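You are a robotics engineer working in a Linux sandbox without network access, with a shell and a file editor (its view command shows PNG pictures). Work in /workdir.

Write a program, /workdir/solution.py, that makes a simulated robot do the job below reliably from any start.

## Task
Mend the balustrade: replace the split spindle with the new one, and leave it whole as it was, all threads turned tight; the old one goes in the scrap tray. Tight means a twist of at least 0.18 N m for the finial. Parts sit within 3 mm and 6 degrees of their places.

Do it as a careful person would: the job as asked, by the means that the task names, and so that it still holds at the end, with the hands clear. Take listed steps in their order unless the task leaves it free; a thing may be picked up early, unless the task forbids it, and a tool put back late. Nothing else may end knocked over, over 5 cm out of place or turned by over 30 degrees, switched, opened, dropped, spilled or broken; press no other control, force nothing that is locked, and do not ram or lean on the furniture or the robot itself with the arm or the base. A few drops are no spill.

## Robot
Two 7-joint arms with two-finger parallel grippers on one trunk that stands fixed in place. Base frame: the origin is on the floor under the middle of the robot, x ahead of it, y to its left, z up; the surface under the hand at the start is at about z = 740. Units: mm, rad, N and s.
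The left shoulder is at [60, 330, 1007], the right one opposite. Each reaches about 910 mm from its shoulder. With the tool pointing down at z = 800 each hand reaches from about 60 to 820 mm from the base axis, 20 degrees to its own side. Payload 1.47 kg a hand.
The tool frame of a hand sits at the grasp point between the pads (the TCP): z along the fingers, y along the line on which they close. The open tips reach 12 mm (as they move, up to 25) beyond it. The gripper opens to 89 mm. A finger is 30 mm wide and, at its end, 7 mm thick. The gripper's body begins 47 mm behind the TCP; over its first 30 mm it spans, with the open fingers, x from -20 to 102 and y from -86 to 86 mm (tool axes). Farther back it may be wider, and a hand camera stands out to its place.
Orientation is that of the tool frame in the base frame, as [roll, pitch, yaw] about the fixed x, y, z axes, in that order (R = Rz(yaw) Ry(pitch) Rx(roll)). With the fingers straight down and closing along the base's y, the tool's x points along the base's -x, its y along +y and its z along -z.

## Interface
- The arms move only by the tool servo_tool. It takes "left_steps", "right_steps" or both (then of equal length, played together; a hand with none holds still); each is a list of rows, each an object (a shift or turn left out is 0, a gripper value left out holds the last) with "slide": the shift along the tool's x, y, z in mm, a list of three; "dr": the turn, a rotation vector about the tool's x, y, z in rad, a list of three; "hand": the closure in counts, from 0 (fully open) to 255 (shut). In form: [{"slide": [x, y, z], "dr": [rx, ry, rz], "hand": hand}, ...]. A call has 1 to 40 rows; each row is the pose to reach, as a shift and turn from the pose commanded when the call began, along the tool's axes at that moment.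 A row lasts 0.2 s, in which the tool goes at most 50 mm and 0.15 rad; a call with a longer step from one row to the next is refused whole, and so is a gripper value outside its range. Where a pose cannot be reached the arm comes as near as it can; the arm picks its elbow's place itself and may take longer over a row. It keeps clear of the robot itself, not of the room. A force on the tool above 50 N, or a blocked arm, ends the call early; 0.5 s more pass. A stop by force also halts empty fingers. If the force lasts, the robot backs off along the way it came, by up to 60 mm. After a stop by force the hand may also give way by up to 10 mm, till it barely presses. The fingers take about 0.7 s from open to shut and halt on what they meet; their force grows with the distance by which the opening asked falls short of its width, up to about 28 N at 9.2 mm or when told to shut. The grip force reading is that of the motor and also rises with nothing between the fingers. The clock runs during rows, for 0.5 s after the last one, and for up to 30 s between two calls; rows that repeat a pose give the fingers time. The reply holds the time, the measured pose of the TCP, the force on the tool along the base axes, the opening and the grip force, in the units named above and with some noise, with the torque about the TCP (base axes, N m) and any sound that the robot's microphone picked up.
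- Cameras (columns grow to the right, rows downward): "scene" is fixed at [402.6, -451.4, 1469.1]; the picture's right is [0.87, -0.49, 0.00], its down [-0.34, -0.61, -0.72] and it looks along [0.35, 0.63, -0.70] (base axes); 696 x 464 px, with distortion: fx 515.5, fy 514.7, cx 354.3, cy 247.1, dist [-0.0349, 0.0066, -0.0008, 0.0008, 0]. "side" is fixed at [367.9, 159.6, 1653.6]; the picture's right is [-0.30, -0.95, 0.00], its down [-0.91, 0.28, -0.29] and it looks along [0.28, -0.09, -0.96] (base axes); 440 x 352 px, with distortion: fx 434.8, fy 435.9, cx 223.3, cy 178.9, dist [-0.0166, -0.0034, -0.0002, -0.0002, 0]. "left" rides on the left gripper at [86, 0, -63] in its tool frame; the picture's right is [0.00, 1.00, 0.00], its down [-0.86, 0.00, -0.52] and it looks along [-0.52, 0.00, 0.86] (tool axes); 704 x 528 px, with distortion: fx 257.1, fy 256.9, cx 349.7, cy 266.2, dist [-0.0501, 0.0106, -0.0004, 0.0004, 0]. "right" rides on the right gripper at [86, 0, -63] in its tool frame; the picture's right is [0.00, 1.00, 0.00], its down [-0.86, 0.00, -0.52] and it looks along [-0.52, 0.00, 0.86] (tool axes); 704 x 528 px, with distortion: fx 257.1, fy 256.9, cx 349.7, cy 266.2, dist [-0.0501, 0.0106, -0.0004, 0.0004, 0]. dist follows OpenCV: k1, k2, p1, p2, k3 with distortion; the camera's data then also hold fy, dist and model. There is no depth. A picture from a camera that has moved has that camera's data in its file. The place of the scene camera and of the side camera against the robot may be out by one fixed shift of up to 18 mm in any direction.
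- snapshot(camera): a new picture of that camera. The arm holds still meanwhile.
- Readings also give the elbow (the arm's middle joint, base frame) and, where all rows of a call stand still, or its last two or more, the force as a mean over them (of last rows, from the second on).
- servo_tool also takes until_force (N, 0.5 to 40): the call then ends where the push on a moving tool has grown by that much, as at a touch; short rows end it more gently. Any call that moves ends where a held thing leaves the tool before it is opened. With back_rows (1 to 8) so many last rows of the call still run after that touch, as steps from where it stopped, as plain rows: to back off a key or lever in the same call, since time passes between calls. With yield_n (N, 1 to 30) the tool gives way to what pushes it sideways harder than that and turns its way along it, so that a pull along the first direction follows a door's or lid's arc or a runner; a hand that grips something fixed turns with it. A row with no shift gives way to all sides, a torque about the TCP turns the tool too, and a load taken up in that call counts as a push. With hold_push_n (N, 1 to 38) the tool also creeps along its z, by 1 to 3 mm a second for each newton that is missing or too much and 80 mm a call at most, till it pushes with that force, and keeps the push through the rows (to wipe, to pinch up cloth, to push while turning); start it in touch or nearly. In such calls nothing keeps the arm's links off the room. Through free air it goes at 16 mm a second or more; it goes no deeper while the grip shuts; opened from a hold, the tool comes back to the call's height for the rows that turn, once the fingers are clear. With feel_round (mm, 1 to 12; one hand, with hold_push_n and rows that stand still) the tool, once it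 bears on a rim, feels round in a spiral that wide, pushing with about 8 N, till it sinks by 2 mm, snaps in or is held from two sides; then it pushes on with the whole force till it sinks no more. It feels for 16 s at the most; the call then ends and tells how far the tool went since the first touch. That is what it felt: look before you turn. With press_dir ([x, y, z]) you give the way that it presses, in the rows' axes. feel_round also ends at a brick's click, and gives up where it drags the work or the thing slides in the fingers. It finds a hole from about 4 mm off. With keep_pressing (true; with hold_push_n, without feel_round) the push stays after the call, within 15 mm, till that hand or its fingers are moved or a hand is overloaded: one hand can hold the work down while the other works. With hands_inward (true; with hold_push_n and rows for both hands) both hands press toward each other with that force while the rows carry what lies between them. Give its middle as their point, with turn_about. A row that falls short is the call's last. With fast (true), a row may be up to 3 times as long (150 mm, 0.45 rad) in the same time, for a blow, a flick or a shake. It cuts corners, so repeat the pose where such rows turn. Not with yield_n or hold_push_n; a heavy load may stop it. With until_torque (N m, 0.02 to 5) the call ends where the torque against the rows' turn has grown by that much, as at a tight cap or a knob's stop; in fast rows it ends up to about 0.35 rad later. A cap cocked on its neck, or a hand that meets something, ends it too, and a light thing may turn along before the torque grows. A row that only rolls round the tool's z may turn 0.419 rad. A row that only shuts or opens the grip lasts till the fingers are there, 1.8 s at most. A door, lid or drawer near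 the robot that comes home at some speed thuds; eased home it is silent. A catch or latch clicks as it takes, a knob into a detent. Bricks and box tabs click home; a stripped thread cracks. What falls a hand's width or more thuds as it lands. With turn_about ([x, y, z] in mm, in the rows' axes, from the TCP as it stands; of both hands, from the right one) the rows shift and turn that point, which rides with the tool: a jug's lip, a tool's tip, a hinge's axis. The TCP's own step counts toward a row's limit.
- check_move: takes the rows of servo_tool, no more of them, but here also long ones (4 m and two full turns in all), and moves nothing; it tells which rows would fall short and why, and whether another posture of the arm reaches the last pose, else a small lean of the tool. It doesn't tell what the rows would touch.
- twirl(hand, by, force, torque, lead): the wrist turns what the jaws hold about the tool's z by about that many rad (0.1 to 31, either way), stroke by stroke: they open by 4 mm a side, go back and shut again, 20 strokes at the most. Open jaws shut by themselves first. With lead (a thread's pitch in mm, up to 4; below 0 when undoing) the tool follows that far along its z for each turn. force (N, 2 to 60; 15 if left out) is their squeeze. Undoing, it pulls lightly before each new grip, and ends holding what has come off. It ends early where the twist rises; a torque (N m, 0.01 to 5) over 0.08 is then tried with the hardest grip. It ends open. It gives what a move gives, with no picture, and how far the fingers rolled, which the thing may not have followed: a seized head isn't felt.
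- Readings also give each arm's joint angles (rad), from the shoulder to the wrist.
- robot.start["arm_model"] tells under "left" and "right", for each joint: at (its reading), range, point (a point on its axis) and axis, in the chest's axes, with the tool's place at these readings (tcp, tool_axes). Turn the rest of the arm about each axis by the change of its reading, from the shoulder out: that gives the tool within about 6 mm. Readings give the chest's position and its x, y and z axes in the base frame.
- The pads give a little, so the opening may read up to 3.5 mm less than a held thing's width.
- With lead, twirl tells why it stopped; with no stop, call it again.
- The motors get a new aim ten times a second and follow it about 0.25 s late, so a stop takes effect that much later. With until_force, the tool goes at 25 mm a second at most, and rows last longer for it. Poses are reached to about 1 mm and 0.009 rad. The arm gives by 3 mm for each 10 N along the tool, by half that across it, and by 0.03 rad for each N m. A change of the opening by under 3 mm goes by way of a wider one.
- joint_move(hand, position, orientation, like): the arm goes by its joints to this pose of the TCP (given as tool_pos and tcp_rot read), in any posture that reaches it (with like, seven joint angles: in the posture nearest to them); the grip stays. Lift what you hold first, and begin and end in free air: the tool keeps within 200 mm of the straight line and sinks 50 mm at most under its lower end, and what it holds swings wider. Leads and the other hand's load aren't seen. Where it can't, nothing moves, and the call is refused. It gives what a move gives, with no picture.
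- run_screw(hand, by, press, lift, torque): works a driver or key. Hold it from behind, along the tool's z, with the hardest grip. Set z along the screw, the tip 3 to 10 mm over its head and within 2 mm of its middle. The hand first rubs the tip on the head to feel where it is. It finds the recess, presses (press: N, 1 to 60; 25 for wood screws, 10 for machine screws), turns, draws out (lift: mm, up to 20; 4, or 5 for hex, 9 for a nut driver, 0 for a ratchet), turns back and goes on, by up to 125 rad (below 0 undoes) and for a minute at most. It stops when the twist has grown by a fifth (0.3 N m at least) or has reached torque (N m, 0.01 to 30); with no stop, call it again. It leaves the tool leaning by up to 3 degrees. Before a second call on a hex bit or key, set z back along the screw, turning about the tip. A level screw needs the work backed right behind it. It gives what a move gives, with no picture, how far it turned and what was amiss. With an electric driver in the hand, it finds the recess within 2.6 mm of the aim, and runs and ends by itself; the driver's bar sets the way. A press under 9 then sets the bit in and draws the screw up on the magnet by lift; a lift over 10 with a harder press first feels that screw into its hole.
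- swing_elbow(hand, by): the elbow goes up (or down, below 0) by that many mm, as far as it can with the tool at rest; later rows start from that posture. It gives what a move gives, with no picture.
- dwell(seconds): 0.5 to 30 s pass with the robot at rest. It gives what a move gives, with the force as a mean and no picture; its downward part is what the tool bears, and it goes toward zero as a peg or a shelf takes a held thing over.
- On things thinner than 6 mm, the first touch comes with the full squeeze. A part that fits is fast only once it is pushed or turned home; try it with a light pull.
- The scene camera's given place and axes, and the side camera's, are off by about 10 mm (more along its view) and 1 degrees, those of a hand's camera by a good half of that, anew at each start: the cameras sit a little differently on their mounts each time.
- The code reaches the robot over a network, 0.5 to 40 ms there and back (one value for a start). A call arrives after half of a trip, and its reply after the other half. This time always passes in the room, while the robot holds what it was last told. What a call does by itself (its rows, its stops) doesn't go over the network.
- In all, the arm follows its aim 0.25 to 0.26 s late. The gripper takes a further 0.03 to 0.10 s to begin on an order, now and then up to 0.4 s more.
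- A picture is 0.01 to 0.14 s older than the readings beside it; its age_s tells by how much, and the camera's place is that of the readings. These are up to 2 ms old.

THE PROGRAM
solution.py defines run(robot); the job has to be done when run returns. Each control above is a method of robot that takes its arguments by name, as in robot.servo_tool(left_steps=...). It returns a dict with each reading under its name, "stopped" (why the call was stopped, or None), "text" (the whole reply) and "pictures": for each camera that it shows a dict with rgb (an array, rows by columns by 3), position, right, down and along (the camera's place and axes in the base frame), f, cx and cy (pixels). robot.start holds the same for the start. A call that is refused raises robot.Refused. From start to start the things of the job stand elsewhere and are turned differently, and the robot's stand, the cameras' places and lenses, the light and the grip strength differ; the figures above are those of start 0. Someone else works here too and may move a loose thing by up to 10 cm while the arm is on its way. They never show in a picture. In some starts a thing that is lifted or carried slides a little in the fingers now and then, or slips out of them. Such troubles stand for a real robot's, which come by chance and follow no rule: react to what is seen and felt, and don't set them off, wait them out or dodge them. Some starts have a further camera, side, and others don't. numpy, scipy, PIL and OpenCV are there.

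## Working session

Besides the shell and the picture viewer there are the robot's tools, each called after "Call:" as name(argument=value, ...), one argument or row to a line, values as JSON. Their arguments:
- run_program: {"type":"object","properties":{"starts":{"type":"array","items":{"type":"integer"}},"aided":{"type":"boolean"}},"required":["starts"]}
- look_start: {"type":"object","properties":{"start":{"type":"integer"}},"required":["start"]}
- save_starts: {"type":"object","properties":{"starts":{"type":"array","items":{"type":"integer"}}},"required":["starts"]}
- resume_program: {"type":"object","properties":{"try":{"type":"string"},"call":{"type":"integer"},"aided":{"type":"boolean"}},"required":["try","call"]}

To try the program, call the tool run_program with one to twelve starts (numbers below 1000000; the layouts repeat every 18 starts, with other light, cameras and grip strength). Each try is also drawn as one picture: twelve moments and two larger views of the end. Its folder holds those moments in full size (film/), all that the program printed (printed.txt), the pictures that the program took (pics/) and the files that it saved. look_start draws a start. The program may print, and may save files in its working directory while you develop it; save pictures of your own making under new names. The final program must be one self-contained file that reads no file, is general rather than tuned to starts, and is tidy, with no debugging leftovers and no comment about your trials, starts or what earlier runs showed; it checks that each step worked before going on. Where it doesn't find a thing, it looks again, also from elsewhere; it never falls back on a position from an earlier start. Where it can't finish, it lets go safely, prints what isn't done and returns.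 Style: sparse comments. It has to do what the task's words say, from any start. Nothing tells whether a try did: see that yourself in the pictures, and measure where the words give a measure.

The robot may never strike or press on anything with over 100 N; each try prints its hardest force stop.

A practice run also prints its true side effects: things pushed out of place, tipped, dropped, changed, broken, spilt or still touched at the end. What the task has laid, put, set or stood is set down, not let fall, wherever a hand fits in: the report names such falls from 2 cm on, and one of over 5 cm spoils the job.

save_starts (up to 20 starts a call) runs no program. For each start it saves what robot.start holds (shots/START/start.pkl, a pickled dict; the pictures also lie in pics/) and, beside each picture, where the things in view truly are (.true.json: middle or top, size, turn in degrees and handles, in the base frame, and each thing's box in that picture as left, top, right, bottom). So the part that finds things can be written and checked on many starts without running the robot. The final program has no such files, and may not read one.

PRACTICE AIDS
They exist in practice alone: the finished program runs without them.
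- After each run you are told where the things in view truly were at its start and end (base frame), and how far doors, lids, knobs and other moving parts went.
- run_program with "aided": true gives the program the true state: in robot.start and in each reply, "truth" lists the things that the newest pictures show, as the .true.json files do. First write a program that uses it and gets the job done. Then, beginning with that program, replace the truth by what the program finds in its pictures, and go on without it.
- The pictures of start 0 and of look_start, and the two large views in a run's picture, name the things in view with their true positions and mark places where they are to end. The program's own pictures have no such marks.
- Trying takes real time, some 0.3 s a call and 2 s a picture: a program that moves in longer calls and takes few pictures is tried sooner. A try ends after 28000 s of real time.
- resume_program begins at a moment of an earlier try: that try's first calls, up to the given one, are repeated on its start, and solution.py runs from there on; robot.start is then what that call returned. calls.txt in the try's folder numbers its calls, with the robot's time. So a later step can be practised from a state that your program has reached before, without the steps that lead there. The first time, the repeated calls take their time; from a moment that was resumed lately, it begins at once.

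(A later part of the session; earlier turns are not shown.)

```bash
cd /workdir; cat src/70_job.py; cat dev/mk.sh dev/harness.py dev/instr.py
```

```text
# ---------------------------------------------------------------- the job

STROKE = 4.0
TIGHT = 0.26
Step = namedtuple("Step", "action part")


class Job(Bench):
    def free_spot(self, part, rest, near, arms):
        """A pose on bare table close to `near`, with room round it and well within the arms' reach."""
        spots = grid((280, -260), (600, 260), 10, self.table).reshape(-1, 3)
        room = Relief.at(self.relief(part).room(), spots[:, None] + rest(part.shape.spine)).min(1)
        cost = np.linalg.norm((spots - near)[:, :2], axis=1) + 0.15 * np.maximum(90 - room, 0) ** 2
        for arm in arms:
            cost += 3 * np.maximum(np.linalg.norm((spots - arm.shoulder)[:, :2], axis=1) - 580, 0)
        return rest.shifted(spots[cost.argmin()])

    def most_lean(self, arm, part):
        """Only the side where the spare was laid out is known to have room for a leaning arm."""
        return 1.02 if arm is self.lead else float(np.clip(0.1 * (part.balks + 1), 0.2, 0.7))

    def plan(self, part, goals, leans):
        """The easiest grasp that is within reach; those like one that has failed come later."""
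        def effort(grasp):
            return grasp.cost + sum(norm(grasp.pick.p - pick.p) < 10 and norm(grasp.pick.R - pick.R) < 0.4
                                    for pick in part.tried)

        relief = self.relief(part)
        leans = leans or {arm: self.most_lean(arm, part) for arm in self.arms}
        options = [grasp for arm in leans for grasp in grasps(arm, part.shape, part.pose, goals, relief, leans[arm])]
        for grasp in sorted(options, key=effort)[:25]:
            arm, points = grasp.arm, np.vstack([hand_points(grasp.opening), grasp.hold(part.shape.corners)])
            self.engage(arm)
            if arm.reaches(route(arm, arm.pose, grasp.pick, relief, points) + [grasp.pick],
                           route(arm, grasp.pick, grasp.place, relief, points) + [grasp.place]):
                return grasp
        part.balks += 1
        return None

    def fetch(self, part, goals, leans=None):
        """Pick a part up so that it can go to one of `goals()`. Returns the grasp, or None if there is none."""
        for _ in range(6):
            planned = part.pose
            grasp = self.plan(part, goals(), leans)
            if grasp is None:
                return None
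            arm = grasp.arm
            arm.open(grasp.opening)
            self.travel(arm, grasp.pick)
            if part.seat and part.proud < 2:
                break
            self.track(part, self.look(arm, part))
            if not self.round_up() and np.abs(part.pose(part.shape.spine) - planned(part.shape.spine)).max() < 8:
                break
        else:
            raise Trouble(f"the {part.name} does not stay put")
        pick = part.pose @ planned.inv @ grasp.pick
        part.tried.append(pick)
        arm.settle(Pose(at_height(pick.p, arm.pose.p[2]), pick.R), 1.5)
        arm.follow([pick.shifted(3 * Z)], 5, until_force=5)
        if arm.pose.p[2] > pick.p[2] + 6:
            raise Trouble(f"the fingers met something above the {part.name}")
        arm.settle(pick, 0.8)
        self.grip(arm, part, grasp.hold)
        if not arm.rise(26 if part is self.rail else 14, 3, until_force=12):
            arm.follow([pick], 3, until_force=5)
            arm.open(part.shape.width + 10)
            raise Trouble(f"the {part.name} does not come free")
        return grasp

    @staticmethod
    def grip(arm, part, hold):
        arm.shut()
        part.known = False
        if not -7 < arm.opening - part.shape.width < 4:
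            raise Trouble(f"the fingers missed the {part.name}")
        arm.held, arm.hold = part, hold

    def check_hold(self, arm):
        """See how the part lies in the fingers now; it may have slid."""
        view, axes = self.look(arm, self.tray), arm.pose.R.T
        self.single_out(arm.held, [view])
        freedom = np.vstack([free((2, 0.3, 2), (0.01, 0.05, 0.01)) @ np.kron(np.eye(2), axes), free((0, 0, 5))])
        pose, share = fit([view], arm.held.shape, arm.pose @ arm.hold, freedom, (20, 12, 8, 5, 3, 2, 2))
        if share > 0.5:
            arm.hold = arm.pose.inv @ pose
        return view

    def lower(self, arm, goal, gap, force):
        """Line the held part up `gap` above the goal and lower it till it bears; how far it stays short."""
        place = goal @ arm.hold.inv
        arm.settle(Pose(at_height(place.p, max(arm.pose.p[2], place.p[2] + gap)), place.R), 2.0)
        if arm.follow([place.shifted(gap * Z)], 5, until_force=force):
            arm.settle(place.shifted(gap * Z))
            arm.rise(-gap - 8, 1.5, until_force=force)
        return arm.pose.p[2] - place.p[2]

    def insert(self, arm, goal, gap):
        """Put the held part in or on its seat, coming from open table and feeling for it if need be."""
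        along, across, _ = self.frame.R.T @ ((arm.pose @ arm.hold).p - goal.p)
        for _ in range(3):
            if abs(along) > 80 or arm.held.shape is SPINDLE:
                self.travel(arm, goal.shifted(math.copysign(90, across + 30) * self.frame.R[:, 1]) @ arm.hold.inv)
                self.check_hold(arm)
            self.travel(arm, goal @ arm.hold.inv)
            self.check_hold(arm)
            short = self.lower(arm, goal, gap, 5)
            if 3 < short < gap:
                short -= arm.pose.p[2]
                arm.servo([{}] * 3, hold_push_n=8, feel_round=4, press_dir=(-arm.pose.R[2]).tolist())
                short += arm.pose.p[2]
            if -5 < short < 3:
                return
            arm.rise(gap, 5)
        raise Trouble(f"the {arm.held.name} does not go home")

    def let_go(self, arm, pose):
        """Open, back off upward and see that the part is where it was put."""
        part = arm.held
        part.pose, part.known, part.tried, part.doubts = pose, True, [], []
        arm.open(arm.opening + 11)
        arm.rise(self.relief().headroom(arm.pose(arm.bulk())) + 10, 10)
        self.find(part)

    def set_down(self, arm, spot):
        part = arm.held
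        for _ in range(4):
            self.travel(arm, spot @ arm.hold.inv)
            self.check_hold(arm)
            if not self.round_up():
                if self.lower(arm, spot, 12, 3) < 11:
                    return self.let_go(arm, spot)
                arm.rise(30)
                self.clutter = Relief(self.table, [(part.shape, spot)], self.clutter).heights()
            spot = self.free_spot(part, spot.shifted(-at_height(spot.p, self.table)), spot.p, [arm])
        raise Trouble(f"the {part.name} could not be set down")

    def loose(self, *but):
        return [part for part in self.parts if part.known and not part.seat and part not in (self.tray, *but)]

    def shift(self, part):
        """Move a part to bare table, where it is easy to take: a finial upright, the rail square. True if it can."""
        if part is self.rail:
            near, arms, yaw = part.pose.p, [self.nearest_arm(self.frame.p)], heading(part.pose.R[:, 0])
            rests = [Pose(R=turn(Z * (yaw + wrap(heading(self.frame.R[:, 0]) - yaw, math.pi)))) @ RAIL.rests[0]]
        else:
            near, arms = self.frame((0, 200, 0)) * (1, 0, 1), self.arms
            facing = Pose(R=turn(Z * heading(self.lead.shoulder - near)))
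            rests = [facing @ rest for rest in part.shape.rests[:2 if part.shape is FINIAL else 1]]
        for rest in rests:
            grasp = self.fetch(part, lambda: [self.free_spot(part, rest, near, arms).shifted(Z)])
            if grasp:
                self.set_down(grasp.arm, (grasp.place @ grasp.hold).shifted(-Z))
                return True
        return False

    def park(self, part):
        """Shift a part or, failing that, what hems it in; as a last resort drag it."""
        spine = part.pose(part.shape.spine)[:, None]
        neighbours = [other for other in self.loose(part, self.split)
                      if np.linalg.norm(other.pose(other.shape.spine) - spine, axis=2).min() < 55]
        if not any(self.shift(one) for one in [part] + neighbours):
            self.drag(min([part] + neighbours, key=lambda one: one.drags))

    def drag(self, part):
        """Press on a part that cannot be gripped and draw it toward open table."""
        part.drags += 1
        relief, points = self.relief(part), hand_points(0)
        room, spine, options = relief.room(), part.pose(part.shape.spine), []
        top = Relief(self.table, [(part.shape, part.pose)]).heights(8)
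        axis = part.pose.R[:, 0 if part is self.rail else 2]
        for arm, way, back, ahead in itertools.product(self.arms, ring(1, 0), (0, math.pi), (-9, -4, 1, 5, 9, 12)):
            p = at_height(part.pose.p + ahead * way, self.table + Relief.at(top, part.pose.p) + tip_reach(0))
            start = Pose(p, tool_axes(heading(way) + back))
            end = start.shifted(2.2 * (15 - ahead) * way)
            if not part.seat and arm.at_ease(start) and relief.gap(start(points)) and relief.gap(end(points)):
                gain = Relief.at(room, spine + (15 - ahead) * way)
                worth = gain.min() + gain.mean() - 15 * abs(way @ axis) - 0.3 * ahead - 5 * arm.stretch(start)
                options.append((worth, arm, start, end))
        if not options:
            raise Trouble(f"there is no way to take hold of the {part.name}")
        _, arm, start, end = max(options, key=lambda option: option[0])
        arm.open(0)
        self.hover(arm, start)
        if arm.follow([start.shifted(8 * Z)], 5, until_force=4):
            arm.settle(start.shifted(8 * Z), 1.0)
            arm.rise(-14, 1.5, until_force=2)
        arm.follow([arm.pose.shifted(end.p - start.p)], 3, hold_push_n=3)
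        arm.rise(40)
        part.known = False

    def scrap(self, part):
        def goals():
            return [self.tray.pose @ Pose(R=turn(Z * yaw)) @ lying(TRAY_FLOOR + 20, rise)
                    for yaw in (0, -0.25, 0.25, -0.5, 0.5) for rise in (0, -0.15, 0.15)]

        for other in self.loose(part):
            if (np.abs(self.tray.pose.inv(other.pose(other.shape.corners))[:, :2]) < (62, 42)).all(1).any():
                return self.park(other)
        grasp = self.fetch(part, goals)
        if grasp is None:
            return self.park(part)
        arm, place = grasp.arm, grasp.place
        for _ in range(4):
            before = self.tray.pose
            self.travel(arm, place)
            self.track(self.tray, self.check_hold(arm))
            if not self.round_up() and apart(TRAY, self.tray.pose, before) < 6:
                goal = place @ grasp.hold
                if self.lower(arm, goal.shifted(-8 * Z), 14, 2.5) > 14:
                    break
                lie = Pose(at_height(goal.p, self.table), turn(Z * heading(goal.R[:, 2]))) @ lying(TRAY_FLOOR + 9)
                self.let_go(arm, lie)
                return self.find(self.tray)
            relief = self.relief()
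            options = stances(arm, SPLIT, grasp.hold, goals(), relief, self.most_lean(arm, part))
            place = next((tool for _, tool, _ in options
                          if arm.reaches(route(arm, arm.pose, tool, relief, arm.bulk()) + [tool])), None)
            if place is None:
                break
        raise Trouble("the split spindle could not be laid in the tray")

    def replace(self, part):
        """Put a spindle, the rail or a finial in a free seat of its kind."""
        seat, leans = min(self.free_seats(part), key=lambda seat: norm(seat.p - part.pose.p)), None
        if part is self.rail and seat.R[:, 0] @ part.pose.R[:, 0] < 0:
            seat = seat @ Pose(R=turn(Z * math.pi))
        if part.shape is FINIAL:
            seat, leans = seat.shifted(THREAD_LENGTH * Z), {self.nearest_arm(seat.p): 0.05}
        grasp = self.fetch(part, lambda: [seat], leans)
        if grasp is None:
            return self.park(part)
        self.insert(grasp.arm, grasp.place @ grasp.hold, {RAIL: 29, FINIAL: 11, SPINDLE: 14}[part.shape])
        if part.shape is not FINIAL:
            self.let_go(grasp.arm, seat)
            return self.check_row()
        grasp.arm.held, part.pose, part.known = None, seat, True
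        grasp.arm.roll(self.stroke_left(grasp.arm, 1), hold_push_n=4, until_torque=TIGHT)
        return self.tighten(part)

    @staticmethod
    def stroke_left(arm, way):
        return STROKE / 2 + way * arm.sign * (arm.twist(arm.pose) - math.pi)

    def fresh_grip(self, finial, way):
        """Take the finial on its post with a whole stroke ahead; `way` is 1 to screw on, -1 to undo."""
        arm = self.nearest_arm(finial.pose.p)
        start = arm.posed(finial.seat.p + 13 * Z, math.pi + way * arm.sign * STROKE / 2)
        if norm(arm.pose.p - start.p) > 25:
            arm.open(FINIAL.width + 22)
            self.hover(arm, start)
            if not arm.follow([start], 5, until_force=6):
                raise Trouble("the fingers met something above the finial")
        else:
            arm.open(FINIAL.width + 11)
            arm.roll_to(arm.twist(start))
        arm.settle(start, 0.9)
        arm.shut()
        if abs(arm.opening - FINIAL.width) > 5:
            finial.known = False
            raise Trouble("the fingers missed the finial")
        return arm

    def unscrew(self, finial):
        thread = 2 * math.pi * THREAD_LENGTH / THREAD_PITCH
        for turned in np.arange(STROKE, 1.6 * thread, STROKE):
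            arm = self.fresh_grip(finial, -1)
            arm.roll(-STROKE, -STROKE * THREAD_PITCH / (2 * math.pi))
            hold = Pose((arm.pose.p[2] - finial.seat.p[2] - THREAD_LENGTH) * Z, DOWN)
            if turned > thread and arm.rise(8, 1, until_force=6):
                break
        else:
            raise Trouble("the finial does not come off")
        near = finial.seat(-0.15 * self.frame.inv(finial.seat.p) * X + 110 * Y)
        arm.held, arm.hold, finial.known, finial.tight = finial, hold, False, False
        spot = self.free_spot(finial, FINIAL.rests[0], near, [arm])
        self.set_down(arm, Pose(spot.p, arm.posed(spot.p, math.pi).R @ DOWN))

    def tighten(self, finial):
        """Screw the finial down, the last of the way in small turns, till the wrist feels it tight."""
        arm, turned, felt = self.fresh_grip(finial, 1), 0.0, []
        while not (len(felt) > 1 and min(felt[-2:]) > TIGHT or len(felt) > 11 and np.median(felt[-9:]) > 0.2):
            if turned > 3 * math.pi * THREAD_LENGTH / THREAD_PITCH or len(felt) > 60:
                raise Trouble("the finial does not get tight")
            if self.stroke_left(arm, 1) < 0.2:
                self.fresh_grip(finial, 1)
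            left = self.stroke_left(arm, 1)
            if felt:
                arm.roll(0.06)
            elif turned < STROKE:
                arm.roll(left, step=0.2, hold_push_n=4, until_torque=0.15)
            else:
                arm.roll(left, left * THREAD_PITCH / (2 * math.pi), 0.2, until_torque=0.15)
            turned += max(left - self.stroke_left(arm, 1), 0.05)
            if felt or arm.stopped or arm.torque > 0.1:
                felt.append(arm.torque)
            if len(felt) > 3 and np.mean(felt[-4:]) < 0.04:
                felt = []
        arm.open(FINIAL.width + 16)
        arm.rise(60)
        finial.pose = finial.seat
        self.find(finial)
        if not finial.seat or finial.proud > 2.5:
            raise Trouble("the finial is tight but not down on the rail")
        finial.tight = True

    def next_step(self):
        """What is to be done next and to which part, from where the parts are now."""
        loose = [spindle for spindle in self.spindles if not spindle.seat or spindle.proud > 5]
        if self.split.known and not self.split.seat and not self.scrapped():
            return Step(self.scrap, self.split)
        if self.rail.seat and (loose or self.rail.proud > 3):
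            fitted = [finial for finial in self.finials if finial.seat]
            if fitted:
                return Step(self.unscrew, fitted[-1])
            return Step(self.park if loose else self.replace, self.rail)
        if self.split.seat:
            return Step(self.scrap, self.split)
        if loose or not self.rail.seat:
            return Step(self.replace, (loose + [self.rail])[0])
        for finial in sorted(self.finials[::-1], key=lambda finial: finial.missing):
            if not (finial.seat and finial.tight):
                return Step(self.tighten if finial.seat else self.replace, finial)
        return None if self.scrapped() else Step(self.scrap, self.split)

    def recover(self):
        """Empty the hand and get it clear."""
        arm = self.busy
        if arm and arm.held:
            self.put_back(arm)
        elif arm:
            arm.open(arm.opening + 12)
            self.travel(arm, arm.pose)
            self.look(arm)

    def put_back(self, arm):
        part = arm.held
        options = stances(arm, part.shape, arm.hold, [part.pose.shifted(12 * Z)], self.relief(), 1.2)
        if not options:
            raise Stuck(f"there is nowhere to put the {part.name}")
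        self.insert(arm, (options[0][1] @ arm.hold).shifted(-12 * Z), 29)
        self.let_go(arm, part.pose)

    def inspect(self):
        """Look the work over from both ends; True if nothing is left to do."""
        for arm in sorted(self.arms, key=lambda arm: arm is not self.busy):
            self.travel(arm, self.lookouts(arm)[0])
            self.look(arm)
            if arm is self.nearest_arm(self.tray.pose.p):
                self.find(self.tray)
                self.find(self.split)
        self.round_up()
        self.withdraw()
        return self.next_step() is None

    def attempt(self, action, part):
        part.tries += 6 if part.missing else 1
        if part.tries > 16:
            raise Stuck(f"the {part.name} could not be {'found' if part.missing else 'handled'}")
        return self.find(part) if part.missing else action(part)

    def mend(self):
        self.take_stock(self.survey())
        upset = False
        for _ in range(60):
            try:
                if upset:
                    self.recover()
                    self.round_up()
                    self.check_row()
                    upset = False
                self.round_up()
                step = self.next_step()
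                if step:
                    self.attempt(*step)
                elif self.inspect():
                    return
            except Trouble as trouble:
                print(f"Trying again: {trouble}.")
                upset = True
        raise Stuck("too many steps failed")

    def undone(self):
        if self.lead is None:
            return ["the whole job"]
        done = {"split spindle in the tray": self.scrapped(),
                "five sound spindles in place": all(spindle.seat for spindle in self.spindles),
                "rail on": self.rail.seat and self.rail.proud < 3,
                "both finials on and tightened": all(finial.seat and finial.tight for finial in self.finials)}
        return [item for item in done if not done[item]]

    def stand_down(self):
        """Lower any load till it bears, let go and take the hand away."""
        arm = self.busy
        if arm and arm.held:
            arm.rise(self.table - arm.pose.p[2], 3, until_force=3)
        if arm:
            arm.open(arm.opening + 12)
        self.withdraw()


def run(robot):
    job = Job(robot)
    failures = (Stuck, Trouble, robot.Refused)
    try:
        job.mend()
        print("Done: the balustrade is whole, both finials are tight and the split spindle is in the tray.")
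    except failures as reason:
        for step in (job.recover, job.stand_down, job.withdraw):
            with contextlib.suppress(*failures):
                step()
        print(f"Stopped: {reason}. Not done: {'; '.join(job.undone()) or 'the last check'}.")
#!/bin/sh
# mk.sh [extra files]: practice build with logging
cd /workdir && cat src/*.py "$@" dev/instr.py dev/harness.py > solution.py && python3 -c "import solution" && wc -l src/*.py | tail -1


# ================= practice harness (not part of the final file)
import pickle, time, traceback, builtins, sys
np.set_printoptions(precision=1, suppress=True, linewidth=200)
class Rec:
    def __init__(s, robot):
        s.r, s.start, s.Refused, s.calls = robot, robot.start, robot.Refused, []
        s.log = open('log.txt', 'w', buffering=1); s.pics = 0; s.t = 0; s.truth = None
    def note(s, *a): builtins.print(*a, file=s.log)
    def __getattr__(s, name):
        def call(**kw):
            if s.t > 1700: raise RuntimeError('time cap')
            f, st = sys._getframe(1), []
            while f and len(st) < 9: st.append(f.f_code.co_name); f = f.f_back
            st = [n for n in st if n not in ('servo', 'run', 'real_run', '<module>', '<listcomp>', '<genexpr>', 'inner', 'mend', 'main', '_run_code', '_run_module_as_main')][:4]
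            try: rep = getattr(s.r, name)(**kw)
            except s.Refused as e:
                s.calls.append((name, kw, str(e))); s.note('#%d' % len(s.calls), name, '<'.join(st), 'REFUSED', e); raise
            keep = dict(rep); keep['text'] = '\n'.join(l for l in rep['text'].split('\n') if not l.startswith(('truth', 'left_', 'right_', 'chest', 'time', 'left joints', 'right joints', 'head pan')))
            keep['pictures'] = {k: {**p, 'rgb': cv2.imencode('.png', np.asarray(p['rgb']))[1]} for k, p in rep.get('pictures', {}).items()}
            s.calls.append((name, kw, keep)); s.truth = rep.get('truth', s.truth)
            side = kw.get('hand') or kw.get('camera') or ('left' if 'left_steps' in kw else 'right')
            o = {k: v for k, v in kw.items() if k in ('until_force', 'until_torque', 'hold_push_n', 'feel_round')}
            if side + '_tool_pos' in rep:
                s.t = rep['time']
                s.note('#%d' % len(s.calls), '%.0fs' % s.t, side[0], '<'.join(st), o or '', np.array(rep[side + '_tool_pos']), 'f', np.array(rep[side + '_force']), 'tz', rep[side + '_ft_torque'][2], 'w', rep[side + '_gripper_width'], 'q', np.array(rep[side + '_joint angles'])[[2, 4, 5, 6]], 'ey %.0f' % rep[side + '_elbow'][1], keep['text'][:110].replace('\n', '|'))
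            else: s.note('#%d' % len(s.calls), name, side[0], '<'.join(st), keep['text'][:160] if name != 'snapshot' else '')
            return rep
        return call
def fmt(p): return 'None' if p is None else '%s ax%s yaw %.0f' % (p.p, (p.R[:, 2] * 100).round().astype(int), math.degrees(heading(p.R[:, 0])))
real_run = run
def run(robot):
    global print, REC
    REC = rec = Rec(robot); said = []
    def print(*a):
        said.append(a[0])
        if 'DROP' not in a[0] and said.count(a[0]) < 3: builtins.print('%.0fs' % rec.t, 'Done' if a[0].startswith('Done') else a[0].replace('Trying again: ', ''))
        rec.note('PRINT', *a)
    try:
        if 'instrument' in globals(): instrument(rec)
        real_run(rec)
    except Exception:
        rec.note(traceback.format_exc()); builtins.print(traceback.format_exc()[-300:])
    finally:
        if type(robot).__name__ != 'Fake':
            pickle.dump(({k: v for k, v in robot.start.items() if k != 'pictures'}, rec.calls), open('calls.pkl', 'wb'))

def instrument(rec):
    import functools
    def truth_err(name, pose):
        name = {'rail': 'top rail', 'new spindle': 'spindle'}.get(name, name)
        ts = [t for t in rec.truth or [] if t['name'] == name]
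        if not ts or pose is None: return ''
        t = min(ts, key=lambda t: norm(np.array(t.get('centre', t.get('top'))) - pose.p))
        return 'ERR %s true yaw %s tilt %s' % (pose.p - t.get('centre', t.get('top')), t['yaw'], t.get('tilt'))
    def wrap_(cls, name, after=None, before=None):
        f = getattr(cls, name) if cls else globals()[name]
        def inner(*a, **k):
            if before: rec.note(before(*a))
            t = time.process_time(); r = f(*a, **k)
            if after: rec.note(after(r, *a), '(%.1fs)' % (time.process_time() - t))
            return r
        setattr(cls, name, inner) if cls else globals().__setitem__(name, inner)
    rec.fits = []
    real_fit = fit
    def inner(*a, **k):
        r = real_fit(*a, **k); rec.fits.append(round(100 * r[1])); return r
    globals()['fit'] = inner
    def shares():
        s, rec.fits = rec.fits, []; return s[:2] + sorted(s[2:])[::-1][:2]
    for n in ('unscrew', 'park', 'scrap', 'replace', 'tighten', 'find', 'drag', 'shift'):
        if hasattr(Job, n): wrap_(Job, n, before=lambda s, p, *a, n=n: 'STEP %s %s' % (n, p.name))
    wrap_(Job, 'close_in', lambda r, s, v: 'FRAME %s %s %s %s' % (r, fmt(s.frame), shares(), [a.camera.mount.p for a in s.arms]))
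    wrap_(Job, 'track', lambda r, s, p, v: 'TRACK %s %s %s %s %s' % (p.name, 'OK' if r else 'unsure' if p.known else 'gone', fmt(p.pose), shares(), truth_err(p.name, p.pose)))
    wrap_(Job, 'search', lambda r, s, p, v: 'SEARCH %s %.2f %s %s %s' % (p.name, r.score, fmt(r.pose), shares()[2:], truth_err(p.name, r.pose)))
    wrap_(Job, 'take_stock', lambda r, s, v: 'STOCK %s %s %s' % (fmt(s.spindles[-1].pose), fmt(s.tray.pose), shares()))
    wrap_(Job, 'check_hold', lambda r, s, a, *x: 'HOLD %s %s %s %s' % (a.held.name, fmt(a.hold), shares(), truth_err(a.held.name, a.pose @ a.hold)))
    wrap_(Job, 'lower', lambda r, *a: 'SHORT %.1f' % r)
    wrap_(Job, 'plan', lambda g, *a: 'GRASP ' + ('None' if g is None else '%s hold %s pick %s tw %.1f place %s tw %.1f open %.0f' % (g.arm.side, g.hold.p, fmt(g.pick), g.arm.twist(g.pick), fmt(g.place), g.arm.twist(g.place), g.opening)))
    if 'meddle' in globals(): meddle(rec, wrap_)
```

```bash
cd /workdir; cat dev/ev.sh dev/drops.sh dev/lg.sh; sh dev/drops.sh 021 | cut -c1-200; ls runs | tail -9; ls runs/021_start77 | head -20
```

```text
#!/bin/sh
# ev.sh run from-pattern count [tags]
grep -E "${4:-STEP|DROP|PRINT|SEARCH|TRACK|GRASP|HOLD|SHORT}" /workdir/runs/$1/log.txt | grep -v "PRINT.*DROP" | sed -n "/$2/,\$p" | sed -E 's/ +/ /g; s/\[ /[/g; s/ \([0-9.]+s\)//' | cut -c1-${W:-160} | head -$3
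#!/bin/sh
for d in /workdir/runs/$1_start*; do echo "${d##*start}: $(grep -E "^DROP|PRINT.*left the" $d/log.txt | sed -E 's/ ax.*//; s/\.[0-9]?//g; s/ +/ /g; s/DROP //; s/PRINT Trying again: the/NAT/; s/ left the fingers//; s/ spindle//' | tr '\n' ';') ey $(grep -v '^#[1-3] ' $d/log.txt | grep -oE ' ey [0-9]+' | cut -c5- | sort -n | tail -1) $(grep -c leant $d/log.txt)"; done
#!/bin/sh
# lg.sh run pattern before after [nth]
f=/workdir/runs/$1/log.txt
n=$(grep -n -- "$2" $f | sed -n "${5:-1}p" | cut -d: -f1)
sed -n "$((n-$3>1?n-$3:1)),$((n+$4))p" $f | sed -E "s/ q \[[^]]*\]//; s/ ey -?[0-9]+//; s/\{'until_force': ([0-9.]+)\}/uf\1/; s/ +/ /g; s/\[ /[/g; s/ \([0-9.]+s\)$//" | cut -c1-${W:-190}
72: NAT rail;new [583 34 835 ];new [605 35 835];rail [610 90 893];finial [563 -59 905]; ey 391 0
73: finial [598 244 885];finial [598 -64 887];split [620 34 830];finial [618 254 901]; ey 370 0
76: rail [589 138 896 ];rail [598 140 896]; ey 375 0
77: NAT rail;rail [569 90 879];rail [552 82 844];spindle [641 138 826];spindle [611 178 805]; ey 393 0
81: rail [552 118 881];new [597 34 839];rail [585 95 896]; ey 416 0
83: split [578 36 833]; ey 347 0
84: rail [559 87 888];rail [589 88 895]; ey 374 0
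87: finial [573 -70 904 ];rail [584 68 896 ];split [591 34 837];NAT new; ey 393 0
020_start75
021_start72
021_start73
021_start76
021_start77
021_start81
021_start83
021_start84
021_start87
calls.pkl
calls.txt
film
film.png
log.txt
pics
printed.txt
solution.py
```

```bash
cd /workdir; W=150 sh dev/ev.sh 021_start83 DROP 50
```

```text
DROP split spindle [578.3 36. 833.8] ax[15 0 99] yaw -180
STEP find split spindle
SEARCH split spindle 0.00 [566.4 43.7 749.2] ax[15 99 0] yaw 81 [48, 40] ERR [-0.6 0.7 0.2] true yaw -11.0 tilt 90
SEARCH split spindle 1.48 [567.5 43. 749.2] ax[18 98 0] yaw 80 [66, 64] ERR [0.5 -0. 0.2] true yaw -11.0 tilt 90
SEARCH split spindle 1.60 [567.4 42.7 749.2] ax[18 98 0] yaw 80 [73, 71] ERR [0.4 -0.3 0.2] true yaw -11.0 tilt 90
STEP find spindle
TRACK spindle OK [609.8 90.6 804.3] ax[0 0 100] yaw 90 [99] ERR [-0.2 0.6 -0.7] true yaw -90.0 tilt 0
TRACK spindle OK [609.7 145.6 804.3] ax[0 0 100] yaw 90 [99] ERR [-0.3 0.6 -0.7] true yaw -90.0 tilt 0
TRACK spindle OK [609.8 -19.3 804. ] ax[-1 0 100] yaw 90 [97] ERR [-0.2 0.7 -1. ] true yaw -90.0 tilt 0
TRACK spindle OK [609.8 200.6 804.3] ax[0 0 100] yaw 90 [98] ERR [-0.2 0.6 -0.7] true yaw -90.0 tilt 0
STEP scrap split spindle
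GRASP None
STEP park split spindle
STEP shift split spindle
GRASP None
STEP drag split spindle
STEP find split spindle
SEARCH split spindle 0.00 None [40, 32]
SEARCH split spindle 1.28 [567.5 29.4 749.2] ax[19 98 0] yaw 79 [56, 53] ERR [-0.5 -0.6 0.2] true yaw -11.0 tilt 90
SEARCH split spindle 1.38 [567.5 29.6 749.2] ax[19 98 0] yaw 79 [61, 60] ERR [-0.5 -0.4 0.2] true yaw -11.0 tilt 90
SEARCH split spindle 1.54 [567.7 29.8 749.2] ax[18 98 0] yaw 80 [69, 67] ERR [-0.3 -0.2 0.2] true yaw -11.0 tilt 90
STEP scrap split spindle
GRASP None
STEP park split spindle
STEP shift split spindle
GRASP None
STEP drag split spindle
STEP find split spindle
SEARCH split spindle 0.00 [567.6 28.7 749.2] ax[19 98 0] yaw 79 [35, 24] ERR [-0.4 -0.3 0.2] true yaw -11.0 tilt 90
SEARCH split spindle 0.00 None [30, 28]
SEARCH split spindle 1.29 [567.5 29.2 749.2] ax[19 98 0] yaw 79 [57, 57] ERR [-0.5 0.2 0.2] true yaw -11.0 tilt 90
SEARCH split spindle 1.38 [567.5 29.1 749.2] ax[18 98 0] yaw 80 [61, 61] ERR [-0.5 0.1 0.2] true yaw -11.0 tilt 90
SEARCH split spindle 1.54 [567.5 28.9 749.2] ax[18 98 0] yaw 80 [83, 71] ERR [-0.5 -0.1 0.2] true yaw -11.0 tilt 90
STEP scrap split spindle
GRASP None
STEP park split spindle
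STEP shift split spindle
GRASP None
STEP drag split spindle
STEP find split spindle
SEARCH split spindle 0.00 None [30, 23]
SEARCH split spindle 1.30 [569.3 24.2 749.2] ax[19 98 0] yaw 79 [59, 57] ERR [-0.7 0.2 0.2] true yaw -11.0 tilt 90
SEARCH split spindle 1.41 [569.5 24.2 749.2] ax[18 98 0] yaw 79 [65, 65] ERR [-0.5 0.2 0.2] true yaw -11.0 tilt 90
SEARCH split spindle 1.58 [569.9 23.9 749.2] ax[17 98 0] yaw 80 [75, 71] ERR [-0.1 -0.1 0.2] true yaw -11.0 tilt 90
STEP scrap split spindle
GRASP None
STEP park split spindle
STEP shift split spindle
GRASP None
STEP drag split spindle
```

View /workdir/runs/021_start83/film.png

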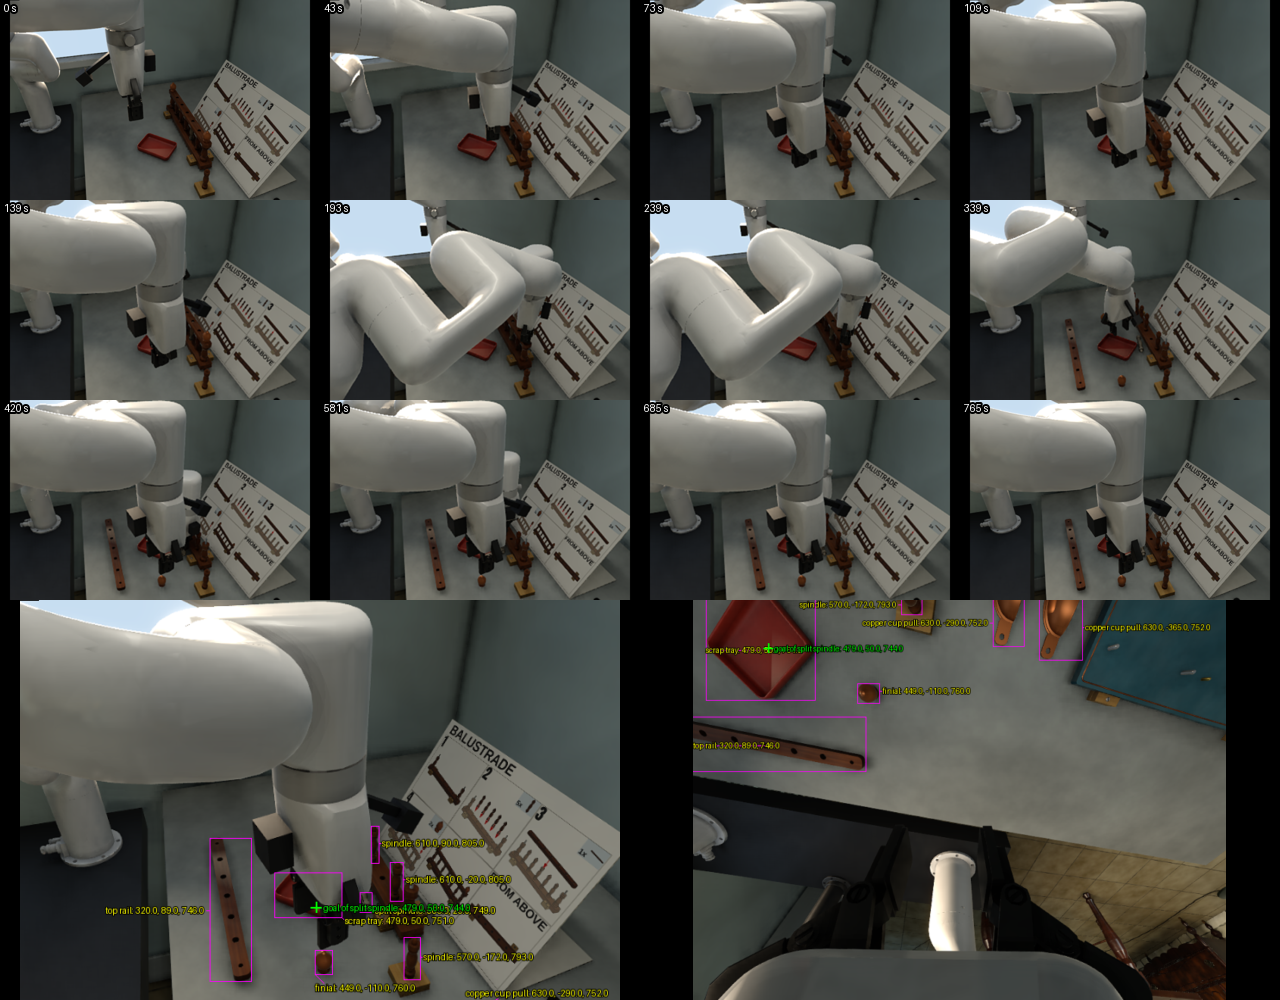

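```bash
cd /workdir; W=170 sh dev/ev.sh 021_start77 "PRINT" 90 "STEP (park|replace|drag|shift|scrap)|DROP|PRINT|GRASP|SHORT"
```

```text
PRINT Trying again: the rail left the fingers.
STEP park rail
STEP shift rail
GRASP left hold [0. 0. 20.8] pick [610.9 90.4 869.2] ax[0 0 -100] yaw 90 tw 5.1 place [370. 90. 768.5] ax[0 0 -100] yaw 90 tw 5.4 open 49
DROP rail [569.9 90.8 879.8] ax[-1 0 100] yaw 49
PRINT Trying again: the spindle was not found.
STEP scrap split spindle
GRASP right hold [0. 0. 14.] pick [598.5 35.3 813.4] ax[81 0 -58] yaw -0 tw 3.9 place [669.2 -171.6 776.7] ax[40 -21 -89] yaw 153 tw 0.9 open 39
SHORT 4.9
STEP replace spindle
GRASP None
STEP park spindle
STEP shift spindle
GRASP right hold [0. 0. 18.5] pick [679.2 -13.6 767.8] ax[0 0 -100] yaw 144 tw 1.1 place [350. 70. 768.8] ax[0 0 -100] yaw 43 tw 3.3 open 28
SHORT 0.4
STEP replace spindle
GRASP None
STEP park spindle
STEP shift spindle
GRASP left hold [0. 0. 18.5] pick [349.8 69.7 767.8] ax[0 0 -100] yaw 43 tw 4.6 place [350. 70. 768.8] ax[0 0 -100] yaw 43 tw 4.6 open 59
SHORT 0.5
STEP replace spindle
GRASP None
STEP park spindle
STEP shift spindle
GRASP left hold [0. 0. 18.5] pick [349.8 70.1 767.8] ax[0 0 -100] yaw 43 tw 4.6 place [350. 70. 768.8] ax[0 0 -100] yaw 43 tw 4.6 open 59
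SHORT 0.3
STEP replace spindle
GRASP None
STEP park spindle
STEP shift spindle
GRASP left hold [0. 0. 18.5] pick [350.4 69.8 767.8] ax[0 0 -100] yaw 43 tw 4.6 place [350. 70. 768.8] ax[0 0 -100] yaw 43 tw 4.6 open 59
SHORT 0.3
STEP replace spindle
GRASP None
STEP park spindle
STEP shift spindle
GRASP left hold [0. 0. 18.5] pick [350.4 69.1 767.8] ax[0 0 -100] yaw 43 tw 4.6 place [350. 70. 768.8] ax[0 0 -100] yaw 43 tw 4.6 open 59
SHORT 0.5
STEP replace spindle
GRASP None
STEP park spindle
STEP shift spindle
GRASP left hold [0. 0. 18.5] pick [350. 70.2 767.8] ax[0 0 -100] yaw 43 tw 4.6 place [350. 70. 768.8] ax[0 0 -100] yaw 43 tw 4.6 open 59
SHORT 0.4
STEP replace spindle
GRASP None
STEP park spindle
STEP shift spindle
GRASP left hold [0. 0. 18.5] pick [349.8 69.7 767.8] ax[0 0 -100] yaw 43 tw 4.6 place [350. 70. 768.8] ax[0 0 -100] yaw 43 tw 4.6 open 59
SHORT 0.3
STEP replace spindle
GRASP None
STEP park spindle
STEP shift spindle
GRASP left hold [0. 0. 18.5] pick [350.1 69.5 767.8] ax[0 0 -100] yaw 44 tw 4.6 place [350. 70. 768.8] ax[0 0 -100] yaw 43 tw 4.6 open 59
SHORT 0.2
STEP replace spindle
GRASP None
STEP park spindle
STEP shift spindle
GRASP left hold [0. 0. 18.5] pick [349.6 70.2 767.8] ax[0 0 -100] yaw 44 tw 4.6 place [350. 70. 768.8] ax[0 0 -100] yaw 43 tw 4.6 open 59
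SHORT -1.8
STEP replace spindle
GRASP right hold [-9. 0. 21.] pick [327. 47.9 770.5] ax[51 48 -71] yaw 44 tw 3.4 place [591.5 45.9 813.6] ax[61 -36 -70] yaw 150 tw 1.4 open 59
SHORT -0.1
STEP replace spindle
GRASP None
STEP park spindle
STEP shift spindle
GRASP None
STEP shift rail
GRASP left hold [-28. 0. 20.8] pick [538. 68.5 788.6] ax[16 -1 -99] yaw -148 tw 1.1 place [370. 62. 768.5] ax[0 0 -100] yaw -90 tw 2.3 open 49
DROP rail [552.5 82.8 844.9] ax[-11 0 99] yaw 32
STEP replace spindle
GRASP None
STEP park spindle
STEP shift spindle
GRASP left hold [27.2 0. 26.8] pick [635.2 213.5 799.4] ax[-19 18 -96] yaw -43 tw 2.6 place [316.4 57.7 770.4] ax[16 15 -98] yaw 43 tw 4.8 open 39
DROP spindle [641.2 138.2 826.8] ax[-83 51 22] yaw 149
STEP replace spindle
GRASP right hold [-9. 0. 21.] pick [608.4 180.1 801.9] ax[54 40 -74] yaw 37 tw 3.3 place [590.5 195.1 815.9] ax[61 16 -78] yaw -165 tw 0.6 open 39
PRINT Trying again: the right hand did not get to its place.
SHORT -3.2
STEP replace spindle
GRASP right hold [-9. 0. 21.] pick [611.4 180.1 801.9] ax[52 43 -74] yaw 39 tw 3.2 place [590.5 195.1 815.9] ax[61 16 -78] yaw -165 tw 0.6 open 39
PRINT Trying again: the right hand did not get to its place.
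SHORT -2.5
STEP replace spindle
GRASP right hold [-9. 0. 21.] pick [611.7 179.3 801.9] ax[54 41 -74] yaw 37 tw 3.3 place [590.5 195.1 815.9] ax[61 16 -78] yaw -165 tw 0.6 open 39
```

View /workdir/runs/021_start77/film.png

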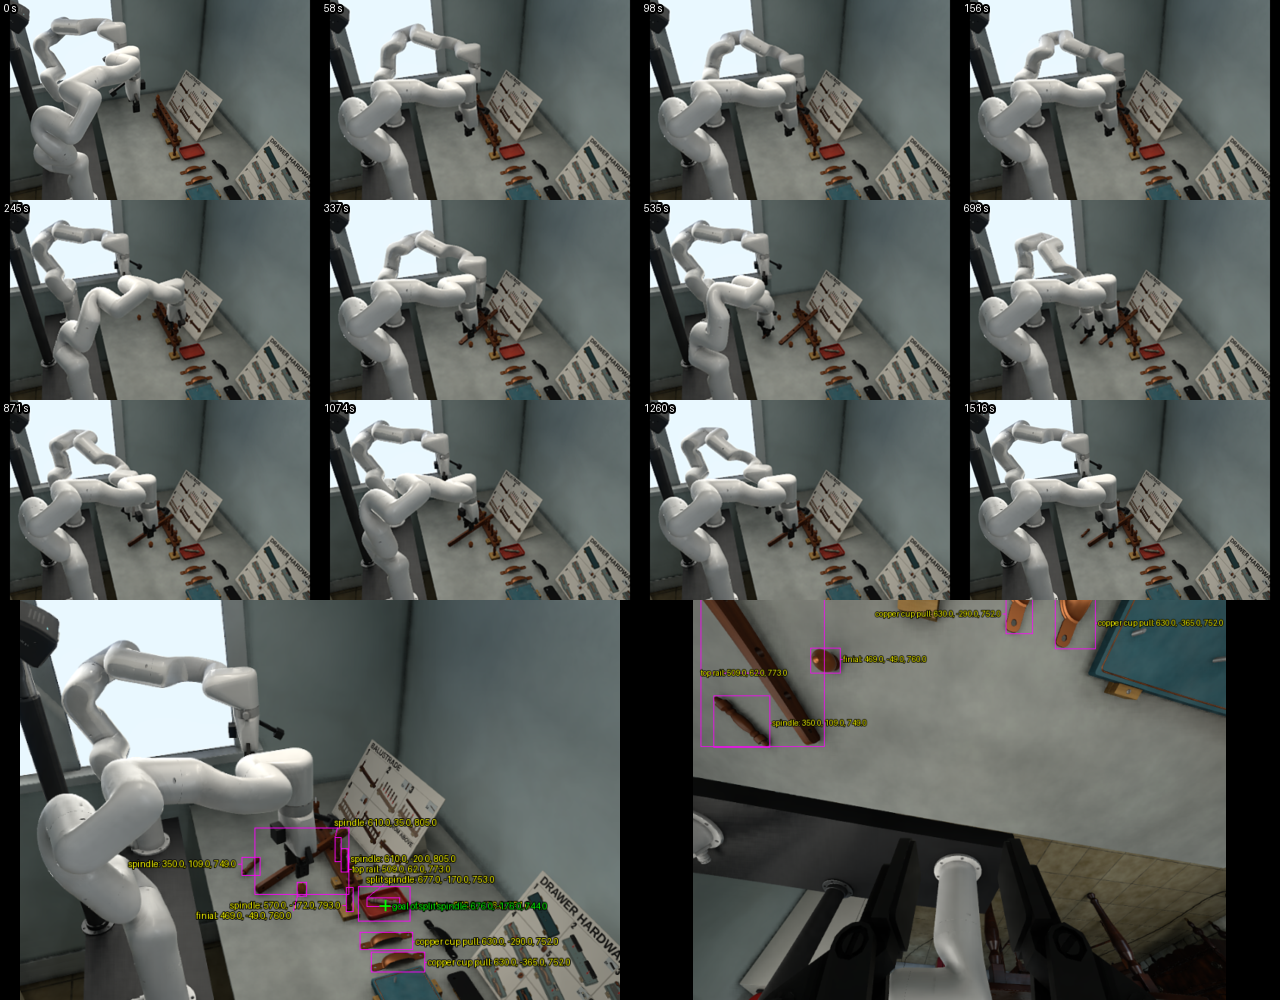

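```bash
cd /workdir; grep -nE " ey 4[0-9][0-9]" runs/021_start81/log.txt | sed -E 's/ +/ /g' | cut -c1-200 | head; n=$(grep -nE " ey 41[0-9]" runs/021_start81/log.txt | grep -v ':#[1-3] ' | head -1 | cut -d: -f1); sed -n "$((n-8)),$((n+3))p" runs/021_start81/log.txt | sed -E 's/ +/ /g' | cut -c1-200; echo; grep -E "TRACK finial|PRINT" runs/021_start72/log.txt | tail -6 | sed -E 's/ +/ /g' | cut -c1-170
```

```text
3:#3 6s l open<survey [ 389.7 249.6 1096.2] f [ 0.4 0. -0.4] tz 0.01 w 1.2 q [-0.3 -0.1 1.5 -2.8] ey 400 
469:#354 582s l roll<replace<attempt {'hold_push_n': 4, 'until_torque': 0.26} [610.4 255.4 891.5] f [-1.1 -0.4 3.8] tz -0.05 w 26.7 q [ 1. -0.6 1.1 -1.6] ey 416 
471:#355 583s l open<fresh_grip<tighten<replace [610.4 255.5 891.4] f [-0.3 0. -0.1] tz -0.03 w 37.8 q [ 1. -0.6 1.1 -1.6] ey 416 
475:#359 592s l roll<tighten<replace<attempt {'hold_push_n': 4, 'until_torque': 0.15} [609.7 254.6 889. ] f [-2.5 -0.9 3.4] tz 0.03 w 26.8 q [ 0.9 -0.5 1.1 -1.7] ey 400 
HOLD finial [ 0.8 0.1 10. ] ax[ 0 0 -100] yaw -180 [70] ERR [ 0.1 -0.2 0.1] true yaw -79.0 tilt 0 (0.1s)
#348 575s l follow<follow<lower<insert {'until_force': 5} [609.7 253.9 901.8] f [-0.2 0. 0.6] tz -0.01 w 26.7 q [ 0.7 -0.3 1. 0.1] ey 376 
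#349 576s l follow<follow<settle<lower [610.8 254.4 901.5] f [-0.6 1.1 0.4] tz 0.01 w 26.7 q [ 0.7 -0.3 1. 0.1] ey 376 
#350 576s l follow<follow<settle<lower [610.1 255.8 902.5] f [-0.3 0.4 0.3] tz 0.01 w 26.7 q [ 0.7 -0.3 1.1 0.1] ey 376 
#351 577s l follow<follow<settle<lower [609.6 254.5 902.6] f [ 0.3 -0.3 0. ] tz 0.0 w 26.7 q [ 0.7 -0.3 1.1 0.1] ey 378 
#352 578s l follow<follow<settle<lower [609. 255.2 902.3] f [-0.3 -0.9 0.5] tz -0.03 w 26.7 q [ 0.7 -0.3 1.1 0.1] ey 374 
#353 580s l follow<follow<rise<lower {'until_force': 5} [609.6 255.1 891.7] f [-0.7 -0.3 -0.5] tz -0.01 w 26.7 q [ 0.7 -0.3 1. 0.1] ey 377 stopped in row 9 (left hand): the force on the tool changed b
SHORT 0.3 (0.0s)
#354 582s l roll<replace<attempt {'hold_push_n': 4, 'until_torque': 0.26} [610.4 255.4 891.5] f [-1.1 -0.4 3.8] tz -0.05 w 26.7 q [ 1. -0.6 1.1 -1.6] ey 416 
STEP tighten finial
#355 583s l open<fresh_grip<tighten<replace [610.4 255.5 891.4] f [-0.3 0. -0.1] tz -0.03 w 37.8 q [ 1. -0.6 1.1 -1.6] ey 416 
#356 586s l roll<roll_to<fresh_grip<tighten [610.2 255.8 890.4] f [-0.4 1.4 -0.4] tz 0.03 w 37.8 q [ 0.3 -0.1 1. 2.1] ey 337 

PRINT Trying again: DROP finial.
TRACK finial OK [528.1 -51.4 753.7] ax[-65 76 0] yaw -50 [98, 53, 100, 50] ERR [ 0.1 -0.4 -0.3] true yaw -140.0 tilt 90 (0.1s)
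TRACK finial OK [411. -0.4 760.3] ax[ 0 0 100] yaw 103 [95, 96, 47, 36] ERR [0. 0.6 0.3] true yaw -163.0 tilt 0 (0.1s)
TRACK finial OK [410.7 -0.5 760.3] ax[ 0 0 100] yaw 103 [88, 88, 52, 51] ERR [-0.3 0.5 0.3] true yaw -163.0 tilt 0 (0.1s)
TRACK finial OK [609.8 -75. 875.1] ax[ 0 0 100] yaw 90 [96] ERR [-0.2 0. 0.1] true yaw -136.0 tilt 0 (0.0s)
PRINT Done: the balustrade is whole, both finials are tight and the split spindle is in the tray.
```

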